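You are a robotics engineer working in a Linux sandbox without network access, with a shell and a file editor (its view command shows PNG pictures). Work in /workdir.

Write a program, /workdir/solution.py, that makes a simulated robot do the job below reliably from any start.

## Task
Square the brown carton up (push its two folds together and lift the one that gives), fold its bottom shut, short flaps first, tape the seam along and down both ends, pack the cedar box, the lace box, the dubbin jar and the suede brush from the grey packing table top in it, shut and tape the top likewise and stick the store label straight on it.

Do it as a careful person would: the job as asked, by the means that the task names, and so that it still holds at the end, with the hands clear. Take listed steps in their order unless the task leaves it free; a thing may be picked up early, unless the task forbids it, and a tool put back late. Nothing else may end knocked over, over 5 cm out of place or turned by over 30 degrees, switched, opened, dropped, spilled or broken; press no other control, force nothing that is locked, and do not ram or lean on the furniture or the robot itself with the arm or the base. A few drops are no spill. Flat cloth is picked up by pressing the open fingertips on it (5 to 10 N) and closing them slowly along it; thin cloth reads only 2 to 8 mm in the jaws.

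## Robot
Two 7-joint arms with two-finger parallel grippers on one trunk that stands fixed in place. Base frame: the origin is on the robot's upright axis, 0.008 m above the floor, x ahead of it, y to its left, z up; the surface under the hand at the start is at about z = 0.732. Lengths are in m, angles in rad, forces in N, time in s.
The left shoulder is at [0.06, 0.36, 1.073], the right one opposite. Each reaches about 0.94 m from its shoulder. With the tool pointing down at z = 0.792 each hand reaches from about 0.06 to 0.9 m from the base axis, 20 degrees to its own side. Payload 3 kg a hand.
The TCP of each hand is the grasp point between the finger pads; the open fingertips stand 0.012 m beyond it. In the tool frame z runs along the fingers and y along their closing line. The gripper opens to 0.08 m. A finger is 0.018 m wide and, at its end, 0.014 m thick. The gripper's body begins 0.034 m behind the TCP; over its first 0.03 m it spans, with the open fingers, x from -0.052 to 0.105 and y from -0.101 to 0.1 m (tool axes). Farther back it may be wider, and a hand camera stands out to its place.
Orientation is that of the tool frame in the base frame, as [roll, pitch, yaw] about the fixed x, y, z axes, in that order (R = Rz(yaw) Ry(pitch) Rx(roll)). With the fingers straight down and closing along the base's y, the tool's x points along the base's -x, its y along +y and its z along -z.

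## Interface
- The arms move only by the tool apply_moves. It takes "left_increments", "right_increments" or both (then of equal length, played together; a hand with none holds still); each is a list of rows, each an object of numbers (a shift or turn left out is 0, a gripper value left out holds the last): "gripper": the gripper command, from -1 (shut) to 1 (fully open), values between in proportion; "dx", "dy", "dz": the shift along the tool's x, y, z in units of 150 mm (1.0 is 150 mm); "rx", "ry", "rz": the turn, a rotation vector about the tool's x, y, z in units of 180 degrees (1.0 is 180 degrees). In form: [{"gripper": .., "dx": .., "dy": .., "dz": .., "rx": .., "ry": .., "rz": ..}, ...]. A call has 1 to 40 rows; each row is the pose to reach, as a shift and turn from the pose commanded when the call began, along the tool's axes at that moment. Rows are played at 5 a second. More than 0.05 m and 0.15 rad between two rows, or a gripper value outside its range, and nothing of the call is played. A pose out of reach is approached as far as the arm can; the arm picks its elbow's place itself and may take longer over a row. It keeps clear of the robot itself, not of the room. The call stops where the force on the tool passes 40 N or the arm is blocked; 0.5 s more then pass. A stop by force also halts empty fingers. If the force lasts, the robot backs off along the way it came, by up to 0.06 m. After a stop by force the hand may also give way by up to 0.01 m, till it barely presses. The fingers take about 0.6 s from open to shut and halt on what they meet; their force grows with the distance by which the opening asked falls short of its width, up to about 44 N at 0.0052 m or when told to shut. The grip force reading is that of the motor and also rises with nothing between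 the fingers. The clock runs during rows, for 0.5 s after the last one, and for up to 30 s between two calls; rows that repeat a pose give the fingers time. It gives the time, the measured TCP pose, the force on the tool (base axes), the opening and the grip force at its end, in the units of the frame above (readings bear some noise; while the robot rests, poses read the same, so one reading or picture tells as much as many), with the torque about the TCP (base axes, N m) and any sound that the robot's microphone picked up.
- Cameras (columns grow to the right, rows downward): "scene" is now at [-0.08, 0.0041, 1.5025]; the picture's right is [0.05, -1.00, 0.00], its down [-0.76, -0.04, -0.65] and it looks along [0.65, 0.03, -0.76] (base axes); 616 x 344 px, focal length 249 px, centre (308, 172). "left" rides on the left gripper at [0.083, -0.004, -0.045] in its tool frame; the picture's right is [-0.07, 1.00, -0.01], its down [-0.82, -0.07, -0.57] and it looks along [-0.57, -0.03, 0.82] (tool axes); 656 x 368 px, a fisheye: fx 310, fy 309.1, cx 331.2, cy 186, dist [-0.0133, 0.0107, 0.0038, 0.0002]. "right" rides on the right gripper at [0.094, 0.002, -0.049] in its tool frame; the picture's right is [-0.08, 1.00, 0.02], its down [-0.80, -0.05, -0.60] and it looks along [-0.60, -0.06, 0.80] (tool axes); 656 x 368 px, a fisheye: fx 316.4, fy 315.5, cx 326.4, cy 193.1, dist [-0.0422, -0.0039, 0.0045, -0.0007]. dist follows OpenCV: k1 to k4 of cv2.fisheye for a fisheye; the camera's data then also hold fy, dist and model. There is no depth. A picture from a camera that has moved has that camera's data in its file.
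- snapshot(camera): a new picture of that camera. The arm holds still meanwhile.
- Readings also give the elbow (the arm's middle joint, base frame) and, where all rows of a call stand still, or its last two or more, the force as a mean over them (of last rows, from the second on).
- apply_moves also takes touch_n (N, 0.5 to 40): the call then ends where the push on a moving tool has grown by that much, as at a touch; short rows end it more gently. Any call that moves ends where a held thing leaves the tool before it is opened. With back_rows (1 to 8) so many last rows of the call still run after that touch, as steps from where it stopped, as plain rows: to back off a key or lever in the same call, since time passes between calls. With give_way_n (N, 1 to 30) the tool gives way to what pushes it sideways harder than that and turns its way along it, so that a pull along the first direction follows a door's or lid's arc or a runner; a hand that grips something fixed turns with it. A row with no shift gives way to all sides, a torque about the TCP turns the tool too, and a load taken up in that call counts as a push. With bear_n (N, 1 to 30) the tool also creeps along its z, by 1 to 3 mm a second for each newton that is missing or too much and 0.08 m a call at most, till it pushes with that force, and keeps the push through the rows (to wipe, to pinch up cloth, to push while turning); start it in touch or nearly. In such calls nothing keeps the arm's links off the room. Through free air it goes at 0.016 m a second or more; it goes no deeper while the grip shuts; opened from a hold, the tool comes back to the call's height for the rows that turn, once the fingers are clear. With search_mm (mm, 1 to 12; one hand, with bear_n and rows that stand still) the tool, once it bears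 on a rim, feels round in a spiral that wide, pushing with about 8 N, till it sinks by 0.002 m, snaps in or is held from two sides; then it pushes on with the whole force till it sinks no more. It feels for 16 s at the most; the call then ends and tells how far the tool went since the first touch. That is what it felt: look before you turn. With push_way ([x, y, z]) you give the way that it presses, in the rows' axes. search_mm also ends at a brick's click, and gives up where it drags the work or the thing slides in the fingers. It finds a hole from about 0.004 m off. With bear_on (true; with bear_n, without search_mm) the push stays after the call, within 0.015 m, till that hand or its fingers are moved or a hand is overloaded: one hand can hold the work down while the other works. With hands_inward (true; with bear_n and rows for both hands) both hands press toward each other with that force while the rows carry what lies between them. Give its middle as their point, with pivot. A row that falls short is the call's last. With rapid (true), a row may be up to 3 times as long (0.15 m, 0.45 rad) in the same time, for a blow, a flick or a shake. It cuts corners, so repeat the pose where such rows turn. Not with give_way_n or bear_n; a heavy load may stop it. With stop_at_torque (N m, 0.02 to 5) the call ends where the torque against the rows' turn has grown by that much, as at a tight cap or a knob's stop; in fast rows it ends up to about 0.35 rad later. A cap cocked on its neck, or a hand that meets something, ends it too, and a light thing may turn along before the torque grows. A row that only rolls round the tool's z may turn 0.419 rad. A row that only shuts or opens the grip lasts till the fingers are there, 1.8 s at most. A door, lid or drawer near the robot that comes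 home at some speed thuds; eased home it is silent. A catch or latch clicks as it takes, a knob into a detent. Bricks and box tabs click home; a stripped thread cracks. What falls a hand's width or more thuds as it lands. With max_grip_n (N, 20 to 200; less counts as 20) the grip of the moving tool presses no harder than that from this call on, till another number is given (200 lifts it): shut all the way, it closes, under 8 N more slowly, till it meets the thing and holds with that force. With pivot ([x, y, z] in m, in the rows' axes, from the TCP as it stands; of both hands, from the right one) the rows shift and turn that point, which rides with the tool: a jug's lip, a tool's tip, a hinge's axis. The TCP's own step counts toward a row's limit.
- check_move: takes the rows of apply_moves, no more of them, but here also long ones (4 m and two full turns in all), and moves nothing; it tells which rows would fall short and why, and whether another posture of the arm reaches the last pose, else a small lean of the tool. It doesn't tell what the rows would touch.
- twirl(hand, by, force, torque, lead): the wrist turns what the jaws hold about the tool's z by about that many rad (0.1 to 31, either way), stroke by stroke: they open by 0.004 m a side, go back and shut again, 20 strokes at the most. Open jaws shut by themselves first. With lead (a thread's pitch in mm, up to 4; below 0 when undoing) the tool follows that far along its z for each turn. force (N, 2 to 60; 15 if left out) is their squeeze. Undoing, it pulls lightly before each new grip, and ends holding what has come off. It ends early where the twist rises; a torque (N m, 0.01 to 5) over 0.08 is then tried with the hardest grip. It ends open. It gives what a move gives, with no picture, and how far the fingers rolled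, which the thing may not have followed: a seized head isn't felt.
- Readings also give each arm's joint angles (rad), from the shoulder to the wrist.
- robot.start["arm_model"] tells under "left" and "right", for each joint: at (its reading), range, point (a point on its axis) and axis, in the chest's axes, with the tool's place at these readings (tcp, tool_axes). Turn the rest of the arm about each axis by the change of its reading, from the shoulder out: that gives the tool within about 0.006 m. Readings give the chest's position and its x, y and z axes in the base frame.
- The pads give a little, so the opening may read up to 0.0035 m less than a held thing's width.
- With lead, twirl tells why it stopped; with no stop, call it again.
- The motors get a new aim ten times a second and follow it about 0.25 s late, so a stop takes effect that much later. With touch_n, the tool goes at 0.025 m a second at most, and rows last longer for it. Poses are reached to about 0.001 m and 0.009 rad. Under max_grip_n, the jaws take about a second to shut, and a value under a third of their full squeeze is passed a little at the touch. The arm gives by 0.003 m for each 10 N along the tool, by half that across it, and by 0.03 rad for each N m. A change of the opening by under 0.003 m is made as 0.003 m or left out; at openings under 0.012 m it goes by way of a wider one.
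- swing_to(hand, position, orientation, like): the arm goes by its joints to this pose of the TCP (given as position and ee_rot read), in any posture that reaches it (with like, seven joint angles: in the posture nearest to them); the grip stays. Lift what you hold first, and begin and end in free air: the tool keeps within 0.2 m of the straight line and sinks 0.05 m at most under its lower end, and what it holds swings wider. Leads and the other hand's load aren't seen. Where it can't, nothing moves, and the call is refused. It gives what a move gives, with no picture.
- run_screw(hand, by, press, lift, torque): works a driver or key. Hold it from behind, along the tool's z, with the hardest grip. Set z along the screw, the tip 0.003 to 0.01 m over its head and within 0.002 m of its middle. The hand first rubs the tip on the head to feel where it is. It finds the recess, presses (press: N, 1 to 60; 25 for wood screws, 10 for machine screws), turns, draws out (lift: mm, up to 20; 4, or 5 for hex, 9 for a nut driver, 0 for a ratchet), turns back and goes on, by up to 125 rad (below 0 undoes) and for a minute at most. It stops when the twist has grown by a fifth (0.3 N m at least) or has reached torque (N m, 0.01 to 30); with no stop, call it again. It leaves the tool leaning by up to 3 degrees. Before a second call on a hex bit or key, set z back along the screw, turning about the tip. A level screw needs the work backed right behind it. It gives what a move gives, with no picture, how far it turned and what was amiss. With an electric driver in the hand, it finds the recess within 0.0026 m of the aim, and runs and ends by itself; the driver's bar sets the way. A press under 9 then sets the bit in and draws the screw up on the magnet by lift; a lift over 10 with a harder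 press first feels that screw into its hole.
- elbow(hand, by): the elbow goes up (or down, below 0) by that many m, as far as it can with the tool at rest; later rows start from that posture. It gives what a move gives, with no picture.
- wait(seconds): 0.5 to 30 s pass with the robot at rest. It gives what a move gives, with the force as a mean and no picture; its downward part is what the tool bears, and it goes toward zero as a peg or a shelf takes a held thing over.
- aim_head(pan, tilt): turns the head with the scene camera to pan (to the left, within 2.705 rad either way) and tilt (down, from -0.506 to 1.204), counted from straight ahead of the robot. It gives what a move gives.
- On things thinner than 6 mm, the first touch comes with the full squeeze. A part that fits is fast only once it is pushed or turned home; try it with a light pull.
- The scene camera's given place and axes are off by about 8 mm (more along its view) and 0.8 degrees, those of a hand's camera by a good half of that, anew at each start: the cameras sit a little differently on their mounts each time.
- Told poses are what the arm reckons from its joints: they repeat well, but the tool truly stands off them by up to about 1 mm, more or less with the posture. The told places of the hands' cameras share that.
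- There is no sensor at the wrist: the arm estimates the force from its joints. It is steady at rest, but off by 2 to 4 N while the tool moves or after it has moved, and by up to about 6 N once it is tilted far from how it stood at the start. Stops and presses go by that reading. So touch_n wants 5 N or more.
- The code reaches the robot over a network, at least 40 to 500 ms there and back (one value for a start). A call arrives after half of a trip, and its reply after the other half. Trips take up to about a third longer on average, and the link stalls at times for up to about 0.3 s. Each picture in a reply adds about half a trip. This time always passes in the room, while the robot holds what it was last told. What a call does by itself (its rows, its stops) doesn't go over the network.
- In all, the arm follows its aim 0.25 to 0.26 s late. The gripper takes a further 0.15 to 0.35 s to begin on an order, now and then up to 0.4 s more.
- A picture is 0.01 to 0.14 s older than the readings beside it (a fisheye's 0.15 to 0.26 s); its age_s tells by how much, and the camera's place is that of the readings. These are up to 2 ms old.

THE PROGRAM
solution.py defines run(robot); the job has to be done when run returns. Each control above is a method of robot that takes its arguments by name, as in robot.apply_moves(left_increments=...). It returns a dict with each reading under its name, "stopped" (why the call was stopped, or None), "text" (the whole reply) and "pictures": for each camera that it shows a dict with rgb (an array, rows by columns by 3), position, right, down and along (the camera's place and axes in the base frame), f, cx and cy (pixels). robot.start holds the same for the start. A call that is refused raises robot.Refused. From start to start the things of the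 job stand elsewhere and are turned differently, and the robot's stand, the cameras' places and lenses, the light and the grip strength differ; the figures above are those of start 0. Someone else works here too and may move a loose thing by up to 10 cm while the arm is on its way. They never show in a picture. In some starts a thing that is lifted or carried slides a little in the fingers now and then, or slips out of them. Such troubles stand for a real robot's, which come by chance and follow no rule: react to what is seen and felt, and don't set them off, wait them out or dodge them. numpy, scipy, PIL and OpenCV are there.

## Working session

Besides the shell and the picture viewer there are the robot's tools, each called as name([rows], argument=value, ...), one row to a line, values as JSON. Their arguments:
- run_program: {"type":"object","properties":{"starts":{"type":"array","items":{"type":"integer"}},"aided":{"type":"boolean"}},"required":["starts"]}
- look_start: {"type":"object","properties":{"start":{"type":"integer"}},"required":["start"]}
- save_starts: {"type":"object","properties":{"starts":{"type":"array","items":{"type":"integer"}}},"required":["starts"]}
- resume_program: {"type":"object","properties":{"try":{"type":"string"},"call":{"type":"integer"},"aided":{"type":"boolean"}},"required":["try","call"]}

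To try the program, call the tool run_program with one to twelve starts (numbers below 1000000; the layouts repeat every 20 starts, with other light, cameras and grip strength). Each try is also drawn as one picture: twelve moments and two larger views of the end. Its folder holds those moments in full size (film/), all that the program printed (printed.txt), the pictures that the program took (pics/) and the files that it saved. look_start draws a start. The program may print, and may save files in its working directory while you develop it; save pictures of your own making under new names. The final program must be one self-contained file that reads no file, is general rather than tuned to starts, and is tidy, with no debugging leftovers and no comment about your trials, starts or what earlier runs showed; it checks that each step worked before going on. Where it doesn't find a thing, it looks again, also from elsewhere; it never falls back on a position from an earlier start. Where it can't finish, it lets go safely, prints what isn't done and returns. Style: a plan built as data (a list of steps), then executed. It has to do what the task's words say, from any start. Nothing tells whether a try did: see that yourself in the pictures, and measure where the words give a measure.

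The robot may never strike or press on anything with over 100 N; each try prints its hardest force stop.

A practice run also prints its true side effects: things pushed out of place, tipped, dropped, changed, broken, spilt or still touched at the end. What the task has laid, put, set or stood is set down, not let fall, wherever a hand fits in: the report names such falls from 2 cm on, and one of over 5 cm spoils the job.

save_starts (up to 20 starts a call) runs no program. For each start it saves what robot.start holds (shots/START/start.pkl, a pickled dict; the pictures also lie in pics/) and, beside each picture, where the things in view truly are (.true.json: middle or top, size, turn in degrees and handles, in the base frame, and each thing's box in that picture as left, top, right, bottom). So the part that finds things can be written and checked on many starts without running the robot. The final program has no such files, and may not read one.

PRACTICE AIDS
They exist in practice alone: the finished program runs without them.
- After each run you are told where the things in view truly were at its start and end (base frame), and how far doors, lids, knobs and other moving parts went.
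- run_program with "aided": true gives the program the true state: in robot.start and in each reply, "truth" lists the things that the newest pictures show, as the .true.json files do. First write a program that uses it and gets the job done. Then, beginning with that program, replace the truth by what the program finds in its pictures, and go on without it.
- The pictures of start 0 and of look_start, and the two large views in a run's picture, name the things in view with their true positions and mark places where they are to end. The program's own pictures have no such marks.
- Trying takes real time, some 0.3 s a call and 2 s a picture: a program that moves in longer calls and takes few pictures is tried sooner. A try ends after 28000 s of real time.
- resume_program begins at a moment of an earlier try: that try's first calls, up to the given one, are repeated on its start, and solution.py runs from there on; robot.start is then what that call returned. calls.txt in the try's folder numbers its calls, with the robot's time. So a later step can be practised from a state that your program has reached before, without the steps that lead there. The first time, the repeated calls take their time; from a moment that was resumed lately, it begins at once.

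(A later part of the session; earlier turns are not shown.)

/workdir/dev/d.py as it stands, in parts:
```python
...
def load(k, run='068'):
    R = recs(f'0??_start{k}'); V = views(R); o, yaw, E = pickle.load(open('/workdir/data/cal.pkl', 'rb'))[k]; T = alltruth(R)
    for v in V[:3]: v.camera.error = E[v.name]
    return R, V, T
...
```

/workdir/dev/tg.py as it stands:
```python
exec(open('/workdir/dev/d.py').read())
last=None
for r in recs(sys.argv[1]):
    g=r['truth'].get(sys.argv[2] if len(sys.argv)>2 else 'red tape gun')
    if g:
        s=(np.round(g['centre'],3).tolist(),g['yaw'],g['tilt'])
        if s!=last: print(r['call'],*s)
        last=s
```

```bash
cd /workdir && sed -n 382,643p src/60_steps.py; cat src/70_plan.py
```

```text
def roll_tape(bench, face, seat):
    """Roll the tape up the far end, along the seam and down the near end, while the left hand holds the flaps shut."""
    arms, r, end = bench.arms, ROLLER_RADIUS, LONG / 2 + BOARD

    def roll(*stages, **options):
        """Tells how far the roller then stands off its aim (along, up)."""
        arms.move('right', *[taping(face, *stage, seat) for stage in stages], **options)
        log('ROLL', stages[-1][2], 'aim', (np.array(stages[-1][:2]) * 1000).round(1), 'give', ((face.local(gun_in_hand(arms.pose('right'), seat, GUN_ROLLER))[::2] - stages[-1][:2]) * 1000).round(1))  # DEV
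        return face.local(gun_in_hand(arms.pose('right'), seat, GUN_ROLLER))[::2] - stages[-1][:2]

    def press(touch, way, pitch, newtons, give):
        """Press the roller on where it is to touch, judging the force by the arm's give (m per N). Tells how deep it is aimed."""
        def lag(depth):
            return -roll((*np.add(touch, np.multiply(way, depth)), pitch), step=0.004, hold=1) @ way

        free, depth, opening = lag(-0.01), 0.001, arms.width('right')
        push = (lag(depth) - free) / give
        for _ in range(3):
            depth += (newtons - push) * give + 0.001 * (push < 2)
            push = (lag(depth) - free) / give
            grip_gives = arms.width('right') > opening + 0.0006
            if push > 0.8 * newtons or grip_gives:
                break
        return depth

    over_seam = taping(face, end - 0.01, r + 0.008, 88, seat)
    arms.move('right', over_seam.moved(0.135 * Z - 0.17 * face.s))
    expect(lower_gun(arms, over_seam) < 0.002, 'the gun has slid in the fingers')
    roll((end + r + 0.02, r + 0.012, 88), (end + r + 0.014, -0.055, 88), step=0.02)
    bench.look('right', 'scene')  # DEV
    depth = press((end + r, -0.055), (-1, 0), 88, 8.5, 0.0011)
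    roll((end + r - depth, -0.003, 88), (end + r - 0.003, 0.008, 88), (end + 0.005, r + 0.012, 88), step=0.007)
    depth = press((end - 0.004, r), (0, -1), 88, 13, 0.0003)
    roll((0.02, r - depth, 88), step=0.01, hold=1)
    arms.shift('left', 0.03 * Z, step=0.01)
    arms.shift('left', 0.2 * face.s + 0.05 * Z)
    arms.settle('left')
    roll((-0.045, r - depth, 80), (0.002 - end, r - depth, 72), (-end - 0.01, r + 0.004 - depth, 70), step=0.01)
    seat = (seat[0] + depth - 0.004, seat[1])
    roll(*[(-end - r - 0.008, r, pitch) for pitch in range(70, 17, -13)], step=0.02)
    arms.move('left', pressing(face, 0.05, 0.2, 0.07, 0.06), pressing(face, 0.05, 0, 0.07, 0.06), pressing(face, 0.05, 0, 0.025, 0.06))
    arms.move('left', pressing(face, 0.05, 0, 0, 0.06), step=0.005)
    arms.bear('left', 18)
    roll((-end - r - 0.012, -0.006, 18), step=0.008)
    depth = press((-end - r, -0.006), (1, 0), 18, 8.5, 0.0005)
    roll((depth + 0.001 - end - r, -0.05, 18), step=0.007, hold=1)
    roll((-end - r - 0.012, -0.05, 18), (-end - r - 0.012, -0.01, 25), (-end - r - 0.012, 0.04, 40), step=0.015)
    arms.shift('left', 0.04 * Z, step=0.015)
    arms.settle('left')
    arms.move('left', watching('left', bench.carton.place))
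    roll((-0.08, 0.06, 60), (0.05, 0.07, 80))
    bench.look('right', 'scene')  # DEV
    return seat


def tape_seen(views, face, points):
    """The share of points along the seam where the colour differs from that of the board on both sides."""
    across = np.linspace([-0.046, -0.017, 0.032], [-0.032, 0.017, 0.046], 8)
    differences = []
    for view in views:
        pixels = view.pixels(face.world(np.reshape(points, (-1, 1, 1, 3)) + across[..., None] * Y))
        colours = np.log(np.median([sample(channel, pixels) for channel in cv2.split(view.rgb)], axis=2))
        differences.append(np.linalg.norm(np.diff(colours), axis=0).min(1) * view.shows(pixels).all((1, 2)))
    log('TAPE', np.max(differences, axis=0).round(2))  # DEV
    return np.mean(np.max(differences, axis=0) > 0.13)


def tape_seam(bench):
    if bench.gun_place:
        recover_gun(bench)
    arms, face = bench.arms, bench.see_carton({'flaps': HALF_SHUT}, {'flaps': SHUT}).face
    arms.both((holding_long_flaps(face, 0.1, JAW_LIMIT), lookout('right', 0.12, 0.1)))
    arms.move('left', holding_long_flaps(face, 0.06, JAW_LIMIT))
    arms.move('left', *[holding_long_flaps(face, up, width) for up, width in ((0.02, 0.08), (0.014, 0.065), (0.01, 0.05), (0.006, 0.035))], step=0.008)
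    arms.move('left', holding_long_flaps(face, -0.003, 0.035), step=0.003)
    arms.bear('left', 18)
    seat = fetch_gun(bench)
    arms.shift('right', 0.1 * Z)
    return_gun(bench, roll_tape(bench, face, seat))
    face = bench.see_carton({'flaps': SHUT}).face
    arms.both([within_reach(hand, Pose(face(0.135 * side, 0.06 * side, 0.08), pointing(-Z, side * (face.e + 0.25 * face.s))))
               for hand, side in SIDE.items()], hold=1)
    views = bench.look(*HANDS)
    expect(tape_seen(views, face, patch(LONG - 0.02, 0, 0, count=(17, 1))) > 0.9, 'the seam is not taped all along')
    for view, side in zip(views, (1, -1)):
        down_end = [(side * (LONG / 2 + BOARD), 0, -down) for down in (0.012, 0.02, 0.028, 0.036)]
        expect(tape_seen([view], face, down_end) > 0.9, 'the tape does not run down both ends')


def turn_over(bench):
    """Turn the carton end over end between both hands, a quarter turn at a time."""
    arms, squeeze = bench.arms, 0.0055
    carton = bench.see_carton({}, {'stance': 'on end', 'flaps': SHUT})
    quarters = [(0, 0.025, (0, 0.003), 'on end', SHUT), (90, 0.088, (0.002, 0), 'upright', OPEN)]
    quarters = quarters[('on flaps', 'on end', 'upright').index(carton.stance):]
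    for start, below, _, _, _ in quarters[:1]:
        arms.both(clamping(carton.place, start, below, -0.04, 0.12))
    for start, below, lifts, stance, flaps in quarters:
        place = bench.carton.place
        arms.both(clamping(place, start, below, -0.015, lifts[0]), step=0.03)
        arms.both(clamping(place, start, below, squeeze, lifts[0]), step=0.003, hold=1)
        path = [clamping(place.toward(bench.work, turn / 90), start + turn, below, squeeze, 0.015) for turn in range(0, 91, 10)]
        arms.both(*path, step=0.02, turn=0.1, hold=1)
        arms.both(clamping(bench.work, start + 90, below, squeeze, lifts[1]), step=0.003, hold=2)
        expect((arms.force('left') - arms.force('right')) @ bench.work.s / 2 > 3, 'the carton slipped from between the hands')
        arms.both(clamping(bench.work, start + 90, below, -0.015, lifts[1]), step=0.005)
        bench.carton = Carton(bench.work, stance, 90, flaps)
        if stance == 'upright':
            arms.both(clamping(bench.work, 180, below, -0.025, 0.02), clamping(bench.work, 180, below, -0.08, 0.18))
    expect(bench.see_carton({}, {'stance': 'on end', 'flaps': SHUT}).stance == 'upright', 'the carton is not upright')


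def spread_long_flaps(bench):
    arms, rim = bench.arms, bench.see_carton({}, {'flaps': SPREAD}).rim
    arms.both(spreading(rim, 0, 0.16), spreading(rim, 0, 0.1))
    arms.both(*[spreading(rim, angle) for angle in (*range(0, 106, 15), *range(105, 29, -15))], step=0.012)
    bench.rise(*HANDS)
    expect(max(bench.see_carton({'flaps': SPREAD}, {}).flaps[::2]) < -40, 'a long flap does not stay out of the way')


def stow(bench, name):
    """Set what the left hand holds down in the carton."""
    arms, (roll, tilt, e, s, up), width = bench.arms, GOODS[name].stow, GOODS[name].size[1]
    bench.rise('left')
    if bench.carton.place.local(arms.aim['left'].p)[1] < 0.1:
        arms.move('left', watching('left', bench.carton.place))
    place = bench.see_carton(hands=['right']).place

    def inside(share, above):
        return reaching_in(place, roll * share, tilt, e * share, s, up + above)

    arms.move('left', inside(0, 0.25 - up), inside(0, 0.16 - up))
    try:
        arms.move('left', inside(0, 0.015), step=0.012)
        try:
            arms.move('left', *[inside(share, 0.015 * (1 - share ** 2)) for share in (0.25, 0.5, 0.75, 1)], step=0.005, turn=0.06, hold=1)
            arms.release('left', width + 0.004, width + 0.008, width + 0.014)
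            arms.move('left', inside(1, 0.025), inside(0.66, 0.03), inside(0.33, 0.03), step=0.01, turn=0.08)
        finally:
            arms.move('left', inside(0, 0.03), step=0.01, turn=0.08)
    finally:
        arms.move('left', inside(0, 0.22 - up), step=0.02)


def seen_in_carton(bench, name):
    """Whether a patch of a thing's colour stands out against the carton's floor."""
    place = bench.carton.place
    bench.rise('left', height=0.25)
    bench.arms.move('left', Pose(place(0, -0.005, 0.25), pointing(-Z, place.s), JAW_LIMIT), hold=1)
    view, = bench.look('left')
    pixels = view.pixels(place.world(patch(LONG - 0.04, SHORT - 0.05, 0.04, count=(60, 33))))
    colour, light = (sample(view.contrast(tint), pixels) for tint in (KINDS[name].tint, 'white'))
    log('PACKED', name, (np.percentile(colour, 97) - np.percentile(colour, 30)) / np.percentile(light, 30))  # DEV
    return np.percentile(colour, 97) - np.percentile(colour, 30) > 0.8 * np.percentile(light, 30)


def pack(bench, name):
    things, work = bench.things, bench.carton.place

    def grip(place):
        return easiest_grip(name, place, round_open_carton(things, name, work))

    for _ in range(3):
        if grip(things[name])[1] > 0.001 or not move_aside(bench, [name], work.world(working_needs()[1])):
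            break
    take(bench, name, lambda place: grip(place)[:1])
    try:
        stow(bench, name)
    except Slipped:
        bench.rise('left')
        if any(bench.find(name, views) for views in bench.overviews()):
            raise
    expect(seen_in_carton(bench, name), f'the {name} is not seen in the carton')
    del things[name]


def peel_label(bench):
    """Pinch the label by a corner of its free end and peel it off the feeder."""
    arms = bench.arms
    label = bench.hover('right', 'label', lambda place: Pose(place(0.02), pointing(-Z, place.e)), [0.2])
    solids = solids_of(bench.things, [name for name in FIXTURES if name != 'label']) + bench.carton.solids
    pinch = max(((1, 0), (1, 20), (1, 40), (-1, 0), (-1, 20)),
                key=lambda pinch: min(0.008, *(ease('right', peeling(label, *pinch, out, 0, 0.02), solids) for out in (0, 0.034))))

    def corner(*stages, **options):
        arms.move('right', *[peeling(label, *pinch, *stage) for stage in stages], **options)

    corner((0.034, 0.1, 0.02), (0.034, 0.02, 0.02))
    corner((0.034, 0.003, 0.02), (0.019, -0.003, 0.02), (0.004, -0.003, 0.02), (0, -0.003, 0.02), (0, 0, 0.014), step=0.004, hold=2)
    corner((0.002, 0.008, 0), step=0.003, hold=4)
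    corner((-0.006, 0.033, 0), (-0.006, 0.07, 0), step=0.005)
    bench.label_pinch, arms.holds['right'] = pinch, Hold(0, lambda: None)      # a peeled label cannot be put back
    corner((-0.006, 0.14, 0), step=0.015)


def see_label(bench, spot):
    """The place of the label near a spot, as seen from straight above; None if it is not there."""
    bench.arms.move('left', Pose(spot(-0.04, 0, 0.14), pointing(-Z, -spot.e), JAW_LIMIT), hold=1)
    views = bench.look('left')
    marks = [('grey', 1, border(LABEL_LENGTH - 0.006, LABEL_WIDTH - 0.005, 0)), ('grey', -1, border(LABEL_LENGTH + 0.012, LABEL_WIDTH + 0.012, 0))]
    place, score = search(views, marks, spot, (0.03, 0.03), range(-30, 31, 3), 0.002)
    fit = fit_outline(views, lambda v: Place(v[:3], v[3]).put([block(LABEL_LENGTH, LABEL_WIDTH, 0.0005)]), place.values,
                      [0.01, 0.01, 0.005, 5], 'paper', spans=(0.004, 0.003, 0.002))
    log('LABEL', score, fit.agreement, spot.local(fit.values[:3]), fit.values[3] - spot.yaw, 'true', spot.local(TL()['centre']), wrap(TL()['yaw'] - 90 - spot.yaw, 180), TL()['foot_top_z'])  # DEV
    return Place(fit.values[:3], fit.values[3]) if score > 0.3 else None


def lay_label(bench):
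    """Hold the label over the carton, square it with the seam by sight, and tack its free end down."""
    arms, face = bench.arms, bench.see_carton().face
    if not arms.holds['right']:
        arms.move('right', lookout('right', 0.12, 0.1))
        if bench.label_spot and see_label(bench, bench.label_spot):
            return
        arms.move('left', watching('left', bench.carton.place))
        peel_label(bench)
    (side, slant), fixtures = bench.label_pinch, solids_of(bench.things, FIXTURES)

    def margin(spot):
        return min(0.015, *(ease('right', laying_label(spot, side, slant, 0.021, 0, 0.01, dip), fixtures) for dip in (3, -8)))

    def lay(*stage, dip=3, **options):
        arms.move('right', laying_label(aim, side, slant, *stage, dip=dip), **options)

    bench.label_spot = spot = aim = max((face.shifted(e, LABEL_OFF_SEAM) for e in (0, -0.025, 0.025, -0.05, 0.05)), key=margin)
    lay(0.11, 0, 0.1, step=0.03, turn=0.12)
    for _ in range(2):
        lay(0.03, 0, dip=-8, step=0.015, hold=2)
        label = see_label(bench, spot.shifted(z=0.03))
        if not label and arms.width('right') < 0.0001:
            arms.release('right', 0.014)
        expect(label, 'the label is not seen in the fingers')
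        aim = Place(spot(*label.local(aim.origin)[:2]), aim.yaw + spot.yaw - label.yaw)
    lay(0.021, 0, step=0.004)
    arms.shift('left', 0.14 * spot.s)
    arms.move('left', pressing(spot, 0.032 * side, 0.116, 0.1), pressing(spot, 0.032 * side, 0.007, 0.028))
    arms.move('left', pressing(spot, 0.032 * side, 0.007, -0.004), step=0.004, hold=2)
    arms.holds['right'] = None
    lay(0.021, 0.014, hold=3)
    lay(0.021, 0.014, 0.02, step=0.004)
    lay(0.05, 0.014, 0.03, step=0.008)
    lay(0.1, 0.014, 0.1)
    arms.move('left', pressing(spot, 0.032 * side, 0.007, 0.03), step=0.005)


def press_label(bench):
    """Press the label on from the end that is tacked down."""
    arms, spot, side = bench.arms, bench.label_spot, bench.label_pinch[0]
    arms.move('left', pressing(spot, 0.032 * side, 0, 0.04))
    arms.move('left', *[pressing(spot, e * side, 0, up) for e in (0.01, -0.012, -0.034) for up in (0.023, -0.004, -0.004, -0.004, 0.023)],
              step=0.005)
    bench.rise(*HANDS)
    arms.move('right', lookout('right'))
    label = see_label(bench, spot)
    expect(label and abs(label.yaw - spot.yaw) < 4, 'the label does not lie straight on the carton')


def withdraw(bench):
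    bench.rise(*HANDS)
    bench.arms.both([lookout(hand) for hand in HANDS])


# ---------------------------------------------------------------- the plan

Step = namedtuple('Step', 'what do arguments', defaults=[()])
PLAN = [
    Step('find the things', survey),
    Step('make room on the table', make_room),
    Step('slide the flat carton clear', slide_carton),
    Step('square the carton up', square_up),
    Step('stand it bottom up', stand_on_top),
    Step('fold the short bottom flaps', crease_bottom_short_flaps),
    Step('turn the seam toward the robot', turn_lengthwise),
    Step('fold the long bottom flaps', fold_long_flaps),
    Step('tape the bottom', tape_seam),
    Step('turn the carton over', turn_over),
    Step('bend the long top flaps out', spread_long_flaps),
    *(Step(f'pack the {name}', pack, [name]) for name in GOODS),
    Step('fold the short top flaps', crease_top_short_flaps),
    Step('fold the long top flaps', fold_long_flaps),
    Step('tape the top', tape_seam),
    Step('lay the label on', lay_label),
    Step('press the label down', press_label),
    Step('take the hands away', withdraw),
]


def let_go(bench):
    """Take the empty hands clear, then put back what is held. Tells whether all of that worked."""
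    arms, worked = bench.arms, True
    empty = [hand for hand in HANDS if not arms.holds[hand]]
    moves = (arms.put_back, arms.back_off, functools.partial(bench.rise, height=0.35), bench.park)
    for move, hand in (*itertools.product(moves, empty), *itertools.product(moves, set(HANDS) - set(empty))):
        try:
            move(hand)
        except Trouble as trouble:
            print(f'While freeing the {hand} hand: {trouble}')
            worked = False
    return worked


def attempt(bench, step):
    for _ in range(6):
        try:
            step.do(bench, *step.arguments)
            return True
        except Trouble as trouble:
            print(f'Trying to {step.what}: {trouble}')
        if not any(let_go(bench) for _ in range(4)):
            break
    return False


def run(robot):
    bench = Bench(robot)
    for number, step in enumerate(PLAN):
        if not attempt(bench, step):
            print('Not done:', '; '.join(left.what for left in PLAN[number:]))
            return
    print('The carton is packed, taped and labelled.')
```

```bash
cd /workdir && cat src/00_head.py src/20_arms.py src/55_bench.py; cat dev/x9.py
```

```text
"""Make up the brown carton, pack it, tape it and label it.

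The job is the list PLAN at the end of this file; run() carries it out step by step.
Lengths are in metres and angles in degrees, unless a name says otherwise.
"""
import contextlib
import functools
import itertools
import re
from collections import namedtuple

import cv2
import numpy as np
from scipy import ndimage
from scipy.spatial import ConvexHull, cKDTree
from scipy.spatial.transform import Rotation

X, Y, Z = np.eye(3)
HANDS = ('left', 'right')
SIDE = {'left': 1, 'right': -1}

# The carton: its creases, its flaps and its board.
LONG, SHORT, WALL, FLAP, BOARD = 0.22, 0.15, 0.101, 0.076, 0.0035
FLAT_LENGTH, TUBE_LENGTH, FLAT_THICKNESS, FLAT_ANGLE = LONG + SHORT, WALL + 2 * FLAP, 0.012, 2
RIM_ON_FLAPS, RIM_UPRIGHT = 0.176, 0.1025      # height of the upper long flaps' creases

# About how far the upper flaps (right long, far short, left long, near short) are folded in at each stage.
OPEN, SHORTS_IN, HALF_SHUT, SHUT = (0, 0, 0, 0), (0, 58, 0, 58), (48, 90, 44, 90), (90, 90, 90, 90)
SPREAD, SPREAD_SHORTS_IN = (-50, 0, -50, 0), (-50, 58, -50, 58)

# The goods: their size; how far from the middle, how deep and at what lean they are gripped;
# and the roll, tilt and place (e, s, up) of the hand that sets them down in the carton.
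Good = namedtuple('Good', 'size grip stow')
GOODS = {'suede brush': Good((0.11, 0.036, 0.032), (0.02, 0.004, 17), (-33, 25, 0.0, 0.017, 0.053)),
         'cedar box': Good((0.1, 0.05, 0.036), (0.015, 0.004, 12), (0, 20, 0.004, 0.013, 0.05)),
         'lace box': Good((0.095, 0.04, 0.026), (0.008, 0.004, 15), (-33, 15, -0.004, 0.008, 0.072)),
         'dubbin jar': Good((0.052, 0.052, 0.044), (0.0, 0.008, 8), (0, 8, 0.003, 0.002, 0.083))}

# The tape gun, in its own frame: x toward the nose, z along the roll's axle.
GUN_WIDTH, ROLLER_RADIUS = 0.058, 0.0125
GUN_HANDLE_Y, GUN_ROLLER = -0.017, np.array([0.141, -0.05, GUN_WIDTH / 2])
GUN_SEAT = (-0.029, 0.033)           # x and z of the grip on the handle, with a finger against the roll
HIGH_GUN_SEAT = (-0.029, 0.042)      # keeps the palm above the label feeder

LABEL_LENGTH, LABEL_WIDTH, FEEDER_HEIGHT = 0.09, 0.06, 0.075
LABEL_OFF_SEAM = -0.036      # the label goes on the right long flap
FIXTURES = ('blue store box', 'green store box', 'leaflet', 'tape gun', 'label')
TABLE_WIDTH, TABLE_HEIGHT = 1.2, 0.74      # the height is a first guess, till it is measured


class Trouble(Exception):
    """A step did not go as it should."""


class Blocked(Trouble):
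    """A move was stopped or fell short."""


class Slipped(Trouble):
    """What the hand held is no longer in it."""


def expect(condition, complaint):
    if not condition:
        raise Trouble(complaint)


# ---------------------------------------------------------------- the arms

ROW_LIMIT, JAW_LIMIT = 40, 0.08
Hold = namedtuple('Hold', 'least_width put_back')
WRIST_STOP = {'left': -40, 'right': 55}     # camera heading that a wrist cannot turn through


def tip_and_twist(hand, R):
    """An orientation as the tipping of the fingers and the twist about them (rad)."""
    z = R[:, 2]
    tipping = unit(np.cross(-Z, z)) * np.arccos(np.clip(-z[2], -1, 1))
    twist = heading(Rotation.from_rotvec(-tipping).apply(R[:, 0]))
    twist = (twist - WRIST_STOP[hand]) % 360 + WRIST_STOP[hand]
    return np.array([tipping[0], tipping[1], np.radians(twist)])


def orientation(angles):
    return Rotation.from_rotvec([angles[0], angles[1], 0]).as_matrix() @ upright(np.degrees(angles[2]))


def angle_between(A, B):
    return Rotation.from_matrix(A.T @ B).magnitude()


class Arms:
    """Moves the hands along poses given in the base frame."""

    def __init__(self, robot):
        self.robot = robot
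        self.readings = dict(robot.start)
        self.aim = {hand: self.pose(hand) for hand in HANDS}      # what each hand was last told
        self.holds = dict.fromkeys(HANDS)                         # what each hand holds; only release() opens it

    def pose(self, hand):
        R = Rotation.from_euler('xyz', self.readings[hand + '_ee_rot']).as_matrix()
        return Pose(np.array(self.readings[hand + '_position'], float), R)

    def width(self, hand):
        return float(self.readings[hand + '_gripper_width'])

    def force(self, hand):
        return np.array(self.readings[hand + '_ft_force'], float)

    def call(self, control, **arguments):
        try:
            reply = getattr(self.robot, control)(**arguments)
        except self.robot.Refused as refusal:
            raise Blocked(refusal) from None
        self.readings.update(reply)
        return reply

    def rows(self, paths, step, turn):
        """Paths cut into rows of at most that step (m) and turn (rad), in time with each other."""
        rows = {hand: [] for hand in paths}
        last = {hand: np.r_[self.aim[hand].p, tip_and_twist(hand, self.aim[hand].R)] for hand in paths}
        for poses in zip(*paths.values()):
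            goal = {hand: np.r_[pose.p, tip_and_twist(hand, pose.R)] for hand, pose in zip(paths, poses)}
            gaps = [goal[hand] - last[hand] for hand in paths]
            count = max(max(np.linalg.norm(d[:3]) / step, (np.hypot(*d[3:5]) + abs(d[5])) / turn) for d in gaps)
            count = max(1, int(np.ceil(count - 1e-6)))
            for hand, pose in zip(paths, poses):
                for v in np.linspace(last[hand], goal[hand], count + 1)[1:]:
                    rows[hand].append(Pose(v[:3], orientation(v[3:]), pose.width))
            last = goal
        return rows

    def increments(self, rows):
        arguments = {}
        for hand, poses in rows.items():
            start, coded = self.aim[hand], []
            for pose in poses:
                shift = start.R.T @ (pose.p - start.p) / 0.15
                turn = Rotation.from_matrix(start.R.T @ pose.R).as_rotvec() / np.pi
                row = dict(zip(('dx', 'dy', 'dz', 'rx', 'ry', 'rz'), map(float, [*shift, *turn])))
                if pose.width is not None:
                    row['gripper'] = -1.0 if self.holds[hand] else float(np.clip(2 * pose.width / JAW_LIMIT - 1, -1, 1))
                coded.append(row)
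            arguments[hand + '_increments'] = coded
        return arguments

    def go(self, paths, step=0.04, turn=0.14, hold=0, **options):
        """Play {hand: poses}. Returns whether a touch that was asked for ended the move."""
        rows = {hand: poses + poses[-1:] * hold for hand, poses in self.rows(paths, step, turn).items()}
        alarms = 0
        while any(rows.values()):
            count = min(len(list(itertools.takewhile(lambda pose: angle_between(self.aim[hand].R, pose.R) < 2.9,
                                                     poses[:ROW_LIMIT]))) for hand, poses in rows.items())
            reply = self.call('apply_moves', **self.increments({h: r[:count] for h, r in rows.items()}), **options)
            reason = reply['stopped'] or ('out of reach' if 'out of reach' in reply['text'] else None)
            for hand, poses in rows.items():
                self.aim[hand] = self.pose(hand) if reason else poses[count - 1].jaws(None)
            for hand in rows:
                self.check_hold(hand)
            if reason and 'left the tool' in reason and alarms < 3:
                alarms += 1
                row = re.search(r'row (\d+)', reason)
                count = int(row.group(1)) - 1 if row else count
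            elif reason and 'touch_n' in options and 'out of reach' not in reason:
                return True
            elif reason:
                raise Blocked(reason)
            rows = {hand: poses[count:] for hand, poses in rows.items()}
        return False

    def move(self, hand, *poses, **options):
        return self.go({hand: poses}, **options)

    def both(self, *pairs, **options):
        """Play (left pose, right pose) pairs."""
        return self.go(dict(zip(HANDS, zip(*pairs))), **options)

    def shift(self, hand, by, width=None, **options):
        return self.move(hand, self.aim[hand].moved(by).jaws(width), **options)

    def settle(self, *hands):
        """In free air a hand is where it was told to be."""
        for hand in hands:
            self.aim[hand] = self.pose(hand)

    def repose(self, hand, joints):
        """Bring an arm into the posture nearest to these joint angles (rad), if it can, with the hand where it is."""
        aim = self.aim[hand]
        with contextlib.suppress(Blocked):
            self.call('swing_to', hand=hand, position=aim.p.tolist(), like=[float(angle) for angle in joints],
                      orientation=Rotation.from_matrix(aim.R).as_euler('xyz').tolist())

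    def straighten(self, hand):
        """The elbow wanders as an arm works: bring it back in line with the hand."""
        joints = self.readings[hand + '_joint angles']
        if abs(joints[2]) > 0.25:
            self.repose(hand, (joints[0] + joints[2], 0, 0, *joints[3:]))

    def back_off(self, hand):
        self.shift(hand, 0.005 * Z - 0.035 * self.aim[hand].R[:, 2], step=0.01)

    def shut(self, hand, force=200):
        """Shut the jaws, and tell how wide they stay."""
        opening = self.width(hand)
        self.holds[hand] = Hold(0, lambda: self.release(hand, opening))
        self.shift(hand, 0, width=0, hold=4, max_grip_n=force)
        return self.width(hand)

    def pinch_flap(self, hand):
        expect(self.shut(hand) > 0.001, 'the flap is not between the fingers')
        self.holds[hand] = self.holds[hand]._replace(least_width=0.001)

    def put_back(self, hand):
        if self.holds[hand]:
            self.holds[hand].put_back()

    def check_hold(self, hand):
        if self.holds[hand] and self.width(hand) < self.holds[hand].least_width:
            self.holds[hand] = None
            raise Slipped(f'the {hand} hand is empty')

    def release(self, hand, *widths):
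        self.holds[hand] = None
        self.move(hand, *[self.aim[hand].jaws(width) for width in widths], hold=2, max_grip_n=200)

    def bear(self, hand, newtons):
        """Press down with that force; it stays on while the other hand works."""
        aim = self.aim[hand]
        self.move(hand, aim, hold=5, bear_n=newtons, bear_on=True, push_way=[float(v) for v in aim.R.T @ -Z])
        self.aim[hand] = Pose(self.pose(hand).p - 0.0003 * newtons * Z, aim.R)


# ---------------------------------------------------------------- the robot at the table

def lookout(hand, forward=0.0, inward=0.0):
    return Pose(np.array([0.38 + forward, (0.47 - inward) * SIDE[hand], 1.15]), upright(180), JAW_LIMIT)


def watching(hand, place):
    """A hand above and beside a place, with its camera turned on it."""
    outward = SIDE[hand] * Y
    return within_reach(hand, Pose(place(z=0.33) + 0.23 * outward, leaning(-outward, 10, outward), JAW_LIMIT))


class Bench:
    """The robot, and what it knows about the things on the table."""

    def __init__(self, robot):
        self.arms = Arms(robot)
        self.cameras = {'left': Camera((0.003, 0.005)), 'right': Camera((0.003, 0.005)), 'scene': Camera((0.006, 0.01))}
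        self.things = {}       # the place of each thing
        self.bites = itertools.cycle((-0.0008, -0.002, 0.0006))      # heights to try at the fold that gives
        self.carton = self.work = self.squaring = self.label_pinch = self.label_spot = None
        self.gun_place = None      # where the tape gun is to go back to

    def look(self, *names):
        views = []
        for name in names or self.cameras:
            picture = self.arms.call('snapshot', camera=name)['pictures'][name]
            tool = self.arms.pose(name).jaws(self.arms.width(name)) if name in HANDS else None
            views.append(View(self.cameras[name], picture, tool))
        return views

    def watch(self, place, hands=HANDS):
        self.arms.go({hand: [watching(hand, place)] for hand in hands}, hold=1)
        views = self.look(*hands, 'scene')
        for hand in hands:
            self.arms.straighten(hand)
        return views

    def overviews(self, hands=HANDS):
        """Views of the whole table, from one standpoint after another."""
        for forward, inward in ((0, 0), (0.2, 0.1), (0.12, 0.27)):
            self.arms.go({hand: [lookout(hand, forward, inward)] for hand in hands}, hold=1)
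            yield self.look(*hands, 'scene')

    def rise(self, *hands, height=0.29):
        """Take hands straight up, clear of all that is on the table."""
        height += self.things['table'].origin[2] if 'table' in self.things else TABLE_HEIGHT
        low = {hand: height - self.arms.aim[hand].p[2] for hand in hands if self.arms.aim[hand].p[2] < height}
        if low:
            self.arms.go({hand: [within_reach(hand, self.arms.aim[hand].moved(share * up * Z)) for share in (0.5, 1)]
                          for hand, up in low.items()})
            self.arms.settle(*low)

    def descend(self, hand, pose, hold=1):
        """Take a hand across at its present height, and then straight down to a pose."""
        above = within_reach(hand, pose.moved(max(0, self.arms.aim[hand].p[2] - pose.p[2]) * Z))
        self.arms.move(hand, above, pose, hold=hold)

    def park(self, hand):
        """Take an empty hand to its own side, and the arm into an easy posture."""
        if not self.arms.holds[hand]:
            try:
                self.arms.move(hand, lookout(hand))
            finally:
                self.arms.repose(hand, (0, 0, 0, 2.3, 0, 0.9, 0))

    def solids_round(self, name):
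        return solids_of(self.things, [other for other in self.things if other != name]) + self.carton.solids

    def find(self, name, views, near=None, kind=None):
        """Look for a thing near a place or on the whole table, and note where it is."""
        table = self.things['table']
        others = solids_of(self.things, [other for other in self.things if other != name and other not in GOODS])
        others += self.carton.solids + self.carton.place.put([block(LONG, SHORT, RIM_UPRIGHT)])

        def allowed(points):
            return (on_table(table, points) > 0) & (clearance(points[..., None, :] + 0.004 * Z, others) > 0.005)

        around, reach = (near, (0.13, 0.13)) if near else (table.shifted(0.28), (0.28, TABLE_WIDTH / 2))
        place = find(kind or name, views, around, reach, allowed)
        if place:
            self.things[name] = place
        return place

    def seek(self, name, hands):
        """Look for a thing all over the table."""
        self.rise(*hands)
        if not any(self.find(name, views) for views in self.overviews(hands)):
            raise Trouble(f'the {name} is nowhere to be seen')

    def hover(self, hand, name, hold, heights):
        """Bring a hand down toward the pose hold(place) at a thing, and find the thing anew from each of the heights."""
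        self.rise(hand)
        for _ in range(5):
            for height in heights:
                expected = self.things[name]
                self.descend(hand, within_reach(hand, hold(expected).moved(height * Z).jaws(JAW_LIMIT)))
                place = self.find(name, self.look(hand), near=expected)
                if not (place and place.distance(expected) < 0.02 and abs(wrap(place.yaw - expected.yaw)) < 15):
                    break
            else:
                return place
            self.rise(hand)
            if not self.find(name, self.look(hand), near=expected):
                self.seek(name, [hand])
        raise Trouble(f'the {name} does not stay where it is seen')

    def see_carton(self, *guesses, hands=HANDS):
        """Measure the carton. Each guess tells how it may have changed since it was last seen."""
        guesses = [self.carton._replace(**changes) for changes in guesses or [{}]]
        for views in itertools.chain([self.watch(guesses[0].place, hands)], self.overviews(hands)):
            fits = [fit_carton(views, guess) for guess in guesses]
            if max(fit.agreement for fit in fits) < 0.7:
                fits += [fit_carton(views, relocated(views, guess)) for guess in guesses]
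            best = max(fits, key=lambda fit: fit.agreement)
            self.fits = fits  # DEV
            if best.agreement > 0.55:
                self.carton = best.values
                return self.carton
        raise Trouble('the carton does not look as it should')



def exp(bench):
    arms = bench.arms; Dev.calls = 167
    def show(t):
        arms.move('right', lookout('right', 0.2, 0.1), hold=1); bench.look('scene', 'right'); g = TRUE['red tape gun']; print(t, g['centre'], g['yaw'], 'tilt', g['tilt'], '@', Dev.calls); log('SHOW', t, g['centre'], g['yaw'], g['tilt'])
    def rec():
        for k in range(2):
            try: recover_gun(bench); break
            except Trouble as t: print('  trouble', str(t)[:80]); log('FAIL', t); let_go(bench)
        show('recovered')
    bench.gun_place = bench.things['tape gun']; let_go(bench); show('start'); rec()
    home = bench.gun_place.shifted(0.036, GUN_HANDLE_Y)
    for spot in (home.shifted(0.02, 0.05, turn=-20), home.shifted(0.05, 0.06, turn=-160)):
        swing_gun(bench, see_fallen_gun(bench)[0], -1, -20, spot, -1); show('flipped'); rec()
```

```bash
cd /workdir && ls runs/093_start115 runs/093_start115/film | head -40; ls runs/093_start115/pics | tail -5; grep -n -A14 '^def at_handle_end' src/30_poses.py; cat src/30_poses.py | sed -n 1,200p | grep -n '^def '
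```

```text
runs/093_start115:
calls.txt
film
film.png
log.txt
pics
printed.txt
rec.pkl
solution.py
states.pkl

runs/093_start115/film:
00_0s.png
01_457s.png
02_605s.png
03_671s.png
04_739s.png
05_773s.png
06_806s.png
07_842s.png
08_874s.png
09_891s.png
10_910s.png
11_923s.png
651_left.png
652_right.json
652_right.png
653_scene.json
653_scene.png
139:def at_handle_end(place, side, lean, e=-0.171, up=0.027):
140-    """The right hand on the end of the fallen gun's handle, with its camera toward the nose (side 1) or away from it."""
141-    return Pose(place(e, 0, up), leaning(place.e, lean, side * place.e), 0.05)
142-
143-
144-def taping(face, e, up, pitch, seat=GUN_SEAT):
145-    """The gun over the seam, nose down by that pitch, with the roller's axle at (e, up)."""
146-    axes = rot(face.s, pitch) @ np.column_stack([face.e, Z, -face.s])
147-    return holding_gun(face(e, 0, up) - axes @ GUN_ROLLER, axes, seat)
148-
149-
150-def clamping(place, angle, below, squeeze, lift):
151-    """Both hands against the long walls, that far below the taped face, with the carton turned over by that angle."""
152-    half = (RIM_ON_FLAPS + BOARD) / 2
153-    turn, tilt = rot(place.s, angle), 13 * (1 - angle / 90)
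6:def fingertip(point, R, width, edge=0, side=0.0):
11:def sliding(flat, hold, up):
17:def at_folds(flat, a, b, tilt_a, tilt_b):
23:def prising(flat, angle, squeeze, up=0.0, bite=0.0):
32:def overbending(flat, angle, slope, tilt_a, tilt_b, squeeze, lift):
49:def upending(tube, height, angle, lift, width=0):
57:def on_flap(crease, inward, angle, radius, off):
62:def on_bottom_short_flaps(rim, angle, off=0.0, up=0.0):
68:def on_top_short_flaps(rim, angle, off=0.0, up=0.0):
80:def holding_short_flaps(rim, up):
84:def on_long_flap(rim, hand, angle, up=0.0, by_edge=False):
102:def holding_long_flaps(face, up, width):
106:def pressing(face, e, s, up, width=0, tilt=10):
111:def spreading(rim, angle, radius=0.062):
117:def holding_gun(origin, axes, seat=GUN_SEAT):
121:def gun_in_hand(hand, seat, points):
127:def rearing_gun(place, share, seat=GUN_SEAT):
139:def at_handle_end(place, side, lean, e=-0.171, up=0.027):
144:def taping(face, e, up, pitch, seat=GUN_SEAT):
150:def clamping(place, angle, below, squeeze, lift):
163:def reaching_in(place, roll, tilt, e, s, up, width=None):
169:def gripping(name, place, turn, lean=None):
177:def dragging(name, place, turn):
181:def peeling(label, side, slant, out, up, width):
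192:def laying_label(spot, side, slant, up, width, back=0.0, dip=3):
```

```bash
cd /workdir && python3 dev/tg.py 093_start115 2>&1 | tail -15; python3 - <<'E'
import pickle
st=pickle.load(open('/workdir/runs/088_start115/states.pkl','rb')) if False else None
E
grep -m3 'FIND table\|FIND label\|FIND tape' runs/088_start115/log.txt; cat dev/sh.py
```

```text
175 [0.586, -0.337, 0.789] 12.0 122
201 [0.573, -0.322, 0.768] 31.0 176
202 [0.574, -0.323, 0.768] 31.0 176
204 [0.573, -0.322, 0.768] 30.0 176
205 [0.572, -0.32, 0.768] 30.0 175
217 [0.54, -0.314, 0.768] 29.0 176
220 [0.539, -0.313, 0.768] 29.0 176
221 [0.539, -0.312, 0.768] 29.0 174
240 [0.523, -0.265, 0.77] 6.0 0
FIND tape gun [ 0.526 -0.264  6.417] [2.72 0.87] [0. 1.]
FIND label [   0.51    -0.434 -184.955] [3.23 0.98] [0. 1.]
FIND tape gun [ 0.527 -0.265  5.764] [2.71 0.81] [1. 0.]
"""sh.py run cols cam slice [x0 x1 y0 y1] : recorded pictures"""
exec(open('/workdir/dev/d.py').read())
a=sys.argv[1:]; R=[r for r in recs(a[0]) if r['cam'][0] in a[2]]; R=eval(f'R[{a[3]}]') if ':' in a[3] else [r for r in R if r['call'] in eval(f'[{a[3]}]')]
x0,x1,y0,y1=map(int,a[4:8]) if len(a)>4 else (0,999,0,999); print([r['call'] for r in R])
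save([r['pic']['rgb'][y0:y1,x0:x1] for r in R],cols=int(a[1]))
```

View /workdir/runs/093_start115/film.png

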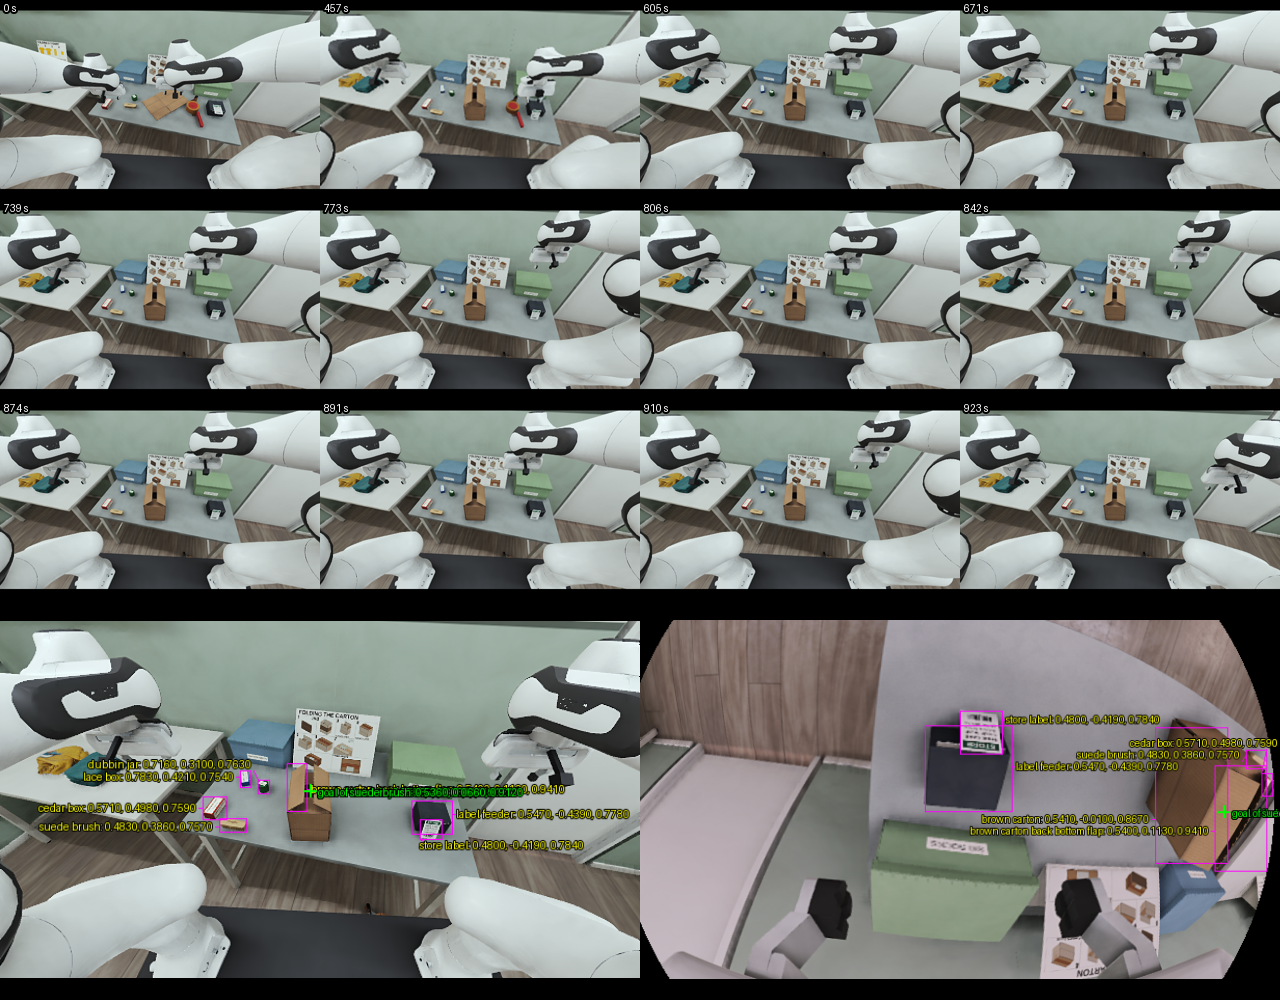

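```bash
cd /workdir && python3 dev/tg.py 093_start115 'store label' 2>&1 | tail -8; python3 dev/tg.py 088_start115 'store label' 2>&1 | tail -8; python3 dev/tg.py 088_start115 | tail -8; for r in runs/091* runs/092*; do echo $r; grep -h '^FALLEN' $r/log.txt | uniq | cut -c1-80; done
```

```text
175 [0.51, -0.436, 0.816] -95.0 0
237 [0.48, -0.419, 0.784] -95.0 73
2 [0.51, -0.435, 0.816] -95.0 0
165 [0.51, -0.436, 0.816] -95.0 0
6 [0.526, -0.265, 0.77] 5.0 0
157 [0.525, -0.264, 0.77] 6.0 0
165 [0.586, -0.337, 0.789] 12.0 122
runs/091_start119
FALLEN [   0.62    -0.288    0.732 -143.745] (1.2792044878005981, 0.714285714285
FALLEN [   0.577   -0.31     0.732 -146.775] (1.2355562448501587, 0.475247524752
FALLEN [  0.52   -0.386   0.732 -12.681] (1.2536801099777222, 0.5161290322580645
FALLEN [  0.519  -0.387   0.732 -12.726] (1.2369979619979858, 0.5106382978723404
FALLEN [  0.561  -0.37    0.732 -56.645] (1.2885547876358032, 0.6640625) [[0.556
FALLEN [  0.564  -0.368   0.732 -56.847] (1.287964940071106, 0.49523809523809526
FALLEN [  0.509  -0.384   0.732 -12.786] (1.269718885421753, 0.4838709677419355)
FALLEN [  0.508  -0.387   0.732 -15.235] (1.2714440822601318, 0.5319148936170213
FALLEN [  0.826  -0.454   0.732 332.883] (0.9998340010643005, 0.4358974358974359
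FALLEN [  0.778  -0.465   0.732 328.107] (0.9998257756233215, 0.4941176470588235
FALLEN [  0.647  -0.361   0.732 152.5  ] (1.2636606693267822, 0.4752475247524752
FALLEN [  0.662  -0.421   0.732 167.598] (1.1578776836395264, 0.3409090909090909
FALLEN [   0.656   -0.325    0.732 -158.647] (1.2928588390350342, 0.355555555555
FALLEN [   0.648   -0.277    0.732 -175.421] (1.361350417137146, 0.3777777777777
FALLEN [   0.605   -0.191    0.732 -178.797] (1.290414571762085, 0.46875) [[0.64
FALLEN [   0.605   -0.198    0.732 -176.286] (1.2983722686767578, 0.535353535353
FALLEN [  0.52   -0.385   0.732 -13.108] (1.2853786945343018, 0.5052631578947369
FALLEN [  0.519  -0.386   0.732 -12.498] (1.267613172531128, 0.5212765957446809)
FALLEN [   0.692   -0.302    0.732 -141.371] (1.292500615119934, 0.6393442622950
FALLEN [   0.668   -0.331    0.732 -138.466] (1.2883509397506714, 0.495327102803
FALLEN [   0.644   -0.289    0.732 -140.926] (1.2857874631881714, 0.619047619047
FALLEN [   0.622   -0.315    0.732 -138.646] (1.2842497825622559, 0.524271844660
FALLEN [  0.517  -0.386   0.732 -13.12 ] (1.2785778045654297, 0.5161290322580645
FALLEN [  0.517  -0.387   0.732 -12.378] (1.274580717086792, 0.5212765957446809)
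FALLEN [   0.652   -0.217    0.732 -200.379] (1.277105689048767, 0.5) [[0.679, -
FALLEN [   0.651   -0.217    0.732 -200.264] (1.2855470180511475, 0.5) [[0.679, 
FALLEN [  0.606  -0.201   0.732 159.948] (1.2631210088729858, 0.5) [[0.633, -0.2
FALLEN [  0.605  -0.2     0.732 160.034] (1.287264347076416, 0.4946236559139785)
FALLEN [  0.521  -0.39    0.732 -13.693] (1.2606868743896484, 0.5106382978723404
FALLEN [  0.519  -0.394   0.732 -16.262] (1.2683759927749634, 0.5052631578947369
runs/092_start114
FALLEN [[0.679, -0.281, 0.766], -142.0, 0]
FALLEN [[0.556, -0.378, 0.766], -44.0, 0]
FALLEN [[0.753, -0.293, 0.766], 178.0, 0]
FALLEN [[0.717, -0.28, 0.766], 178.0, 0]
FALLEN [[0.555, -0.376, 0.766], -45.0, 0]
FALLEN [[0.687, -0.303, 0.786], -171.0, 90]
FALLEN [[0.675, -0.231, 0.786], -176.0, 90]
FALLEN [[0.663, -0.144, 0.766], -175.0, 0]
FALLEN [[0.556, -0.378, 0.766], -45.0, 0]
FALLEN [[0.72, -0.321, 0.766], -134.0, 0]
FALLEN [[0.553, -0.376, 0.766], -44.0, 0]
FALLEN [[0.72, -0.206, 0.766], 139.0, 0]
FALLEN [[0.548, -0.37, 0.766], -44.0, 0]
FALLEN [[0.737, -0.188, 0.766], -167.0, 0]
FALLEN [[0.719, -0.191, 0.766], -166.0, 0]
FALLEN [[0.549, -0.375, 0.766], -45.0, 0]
```

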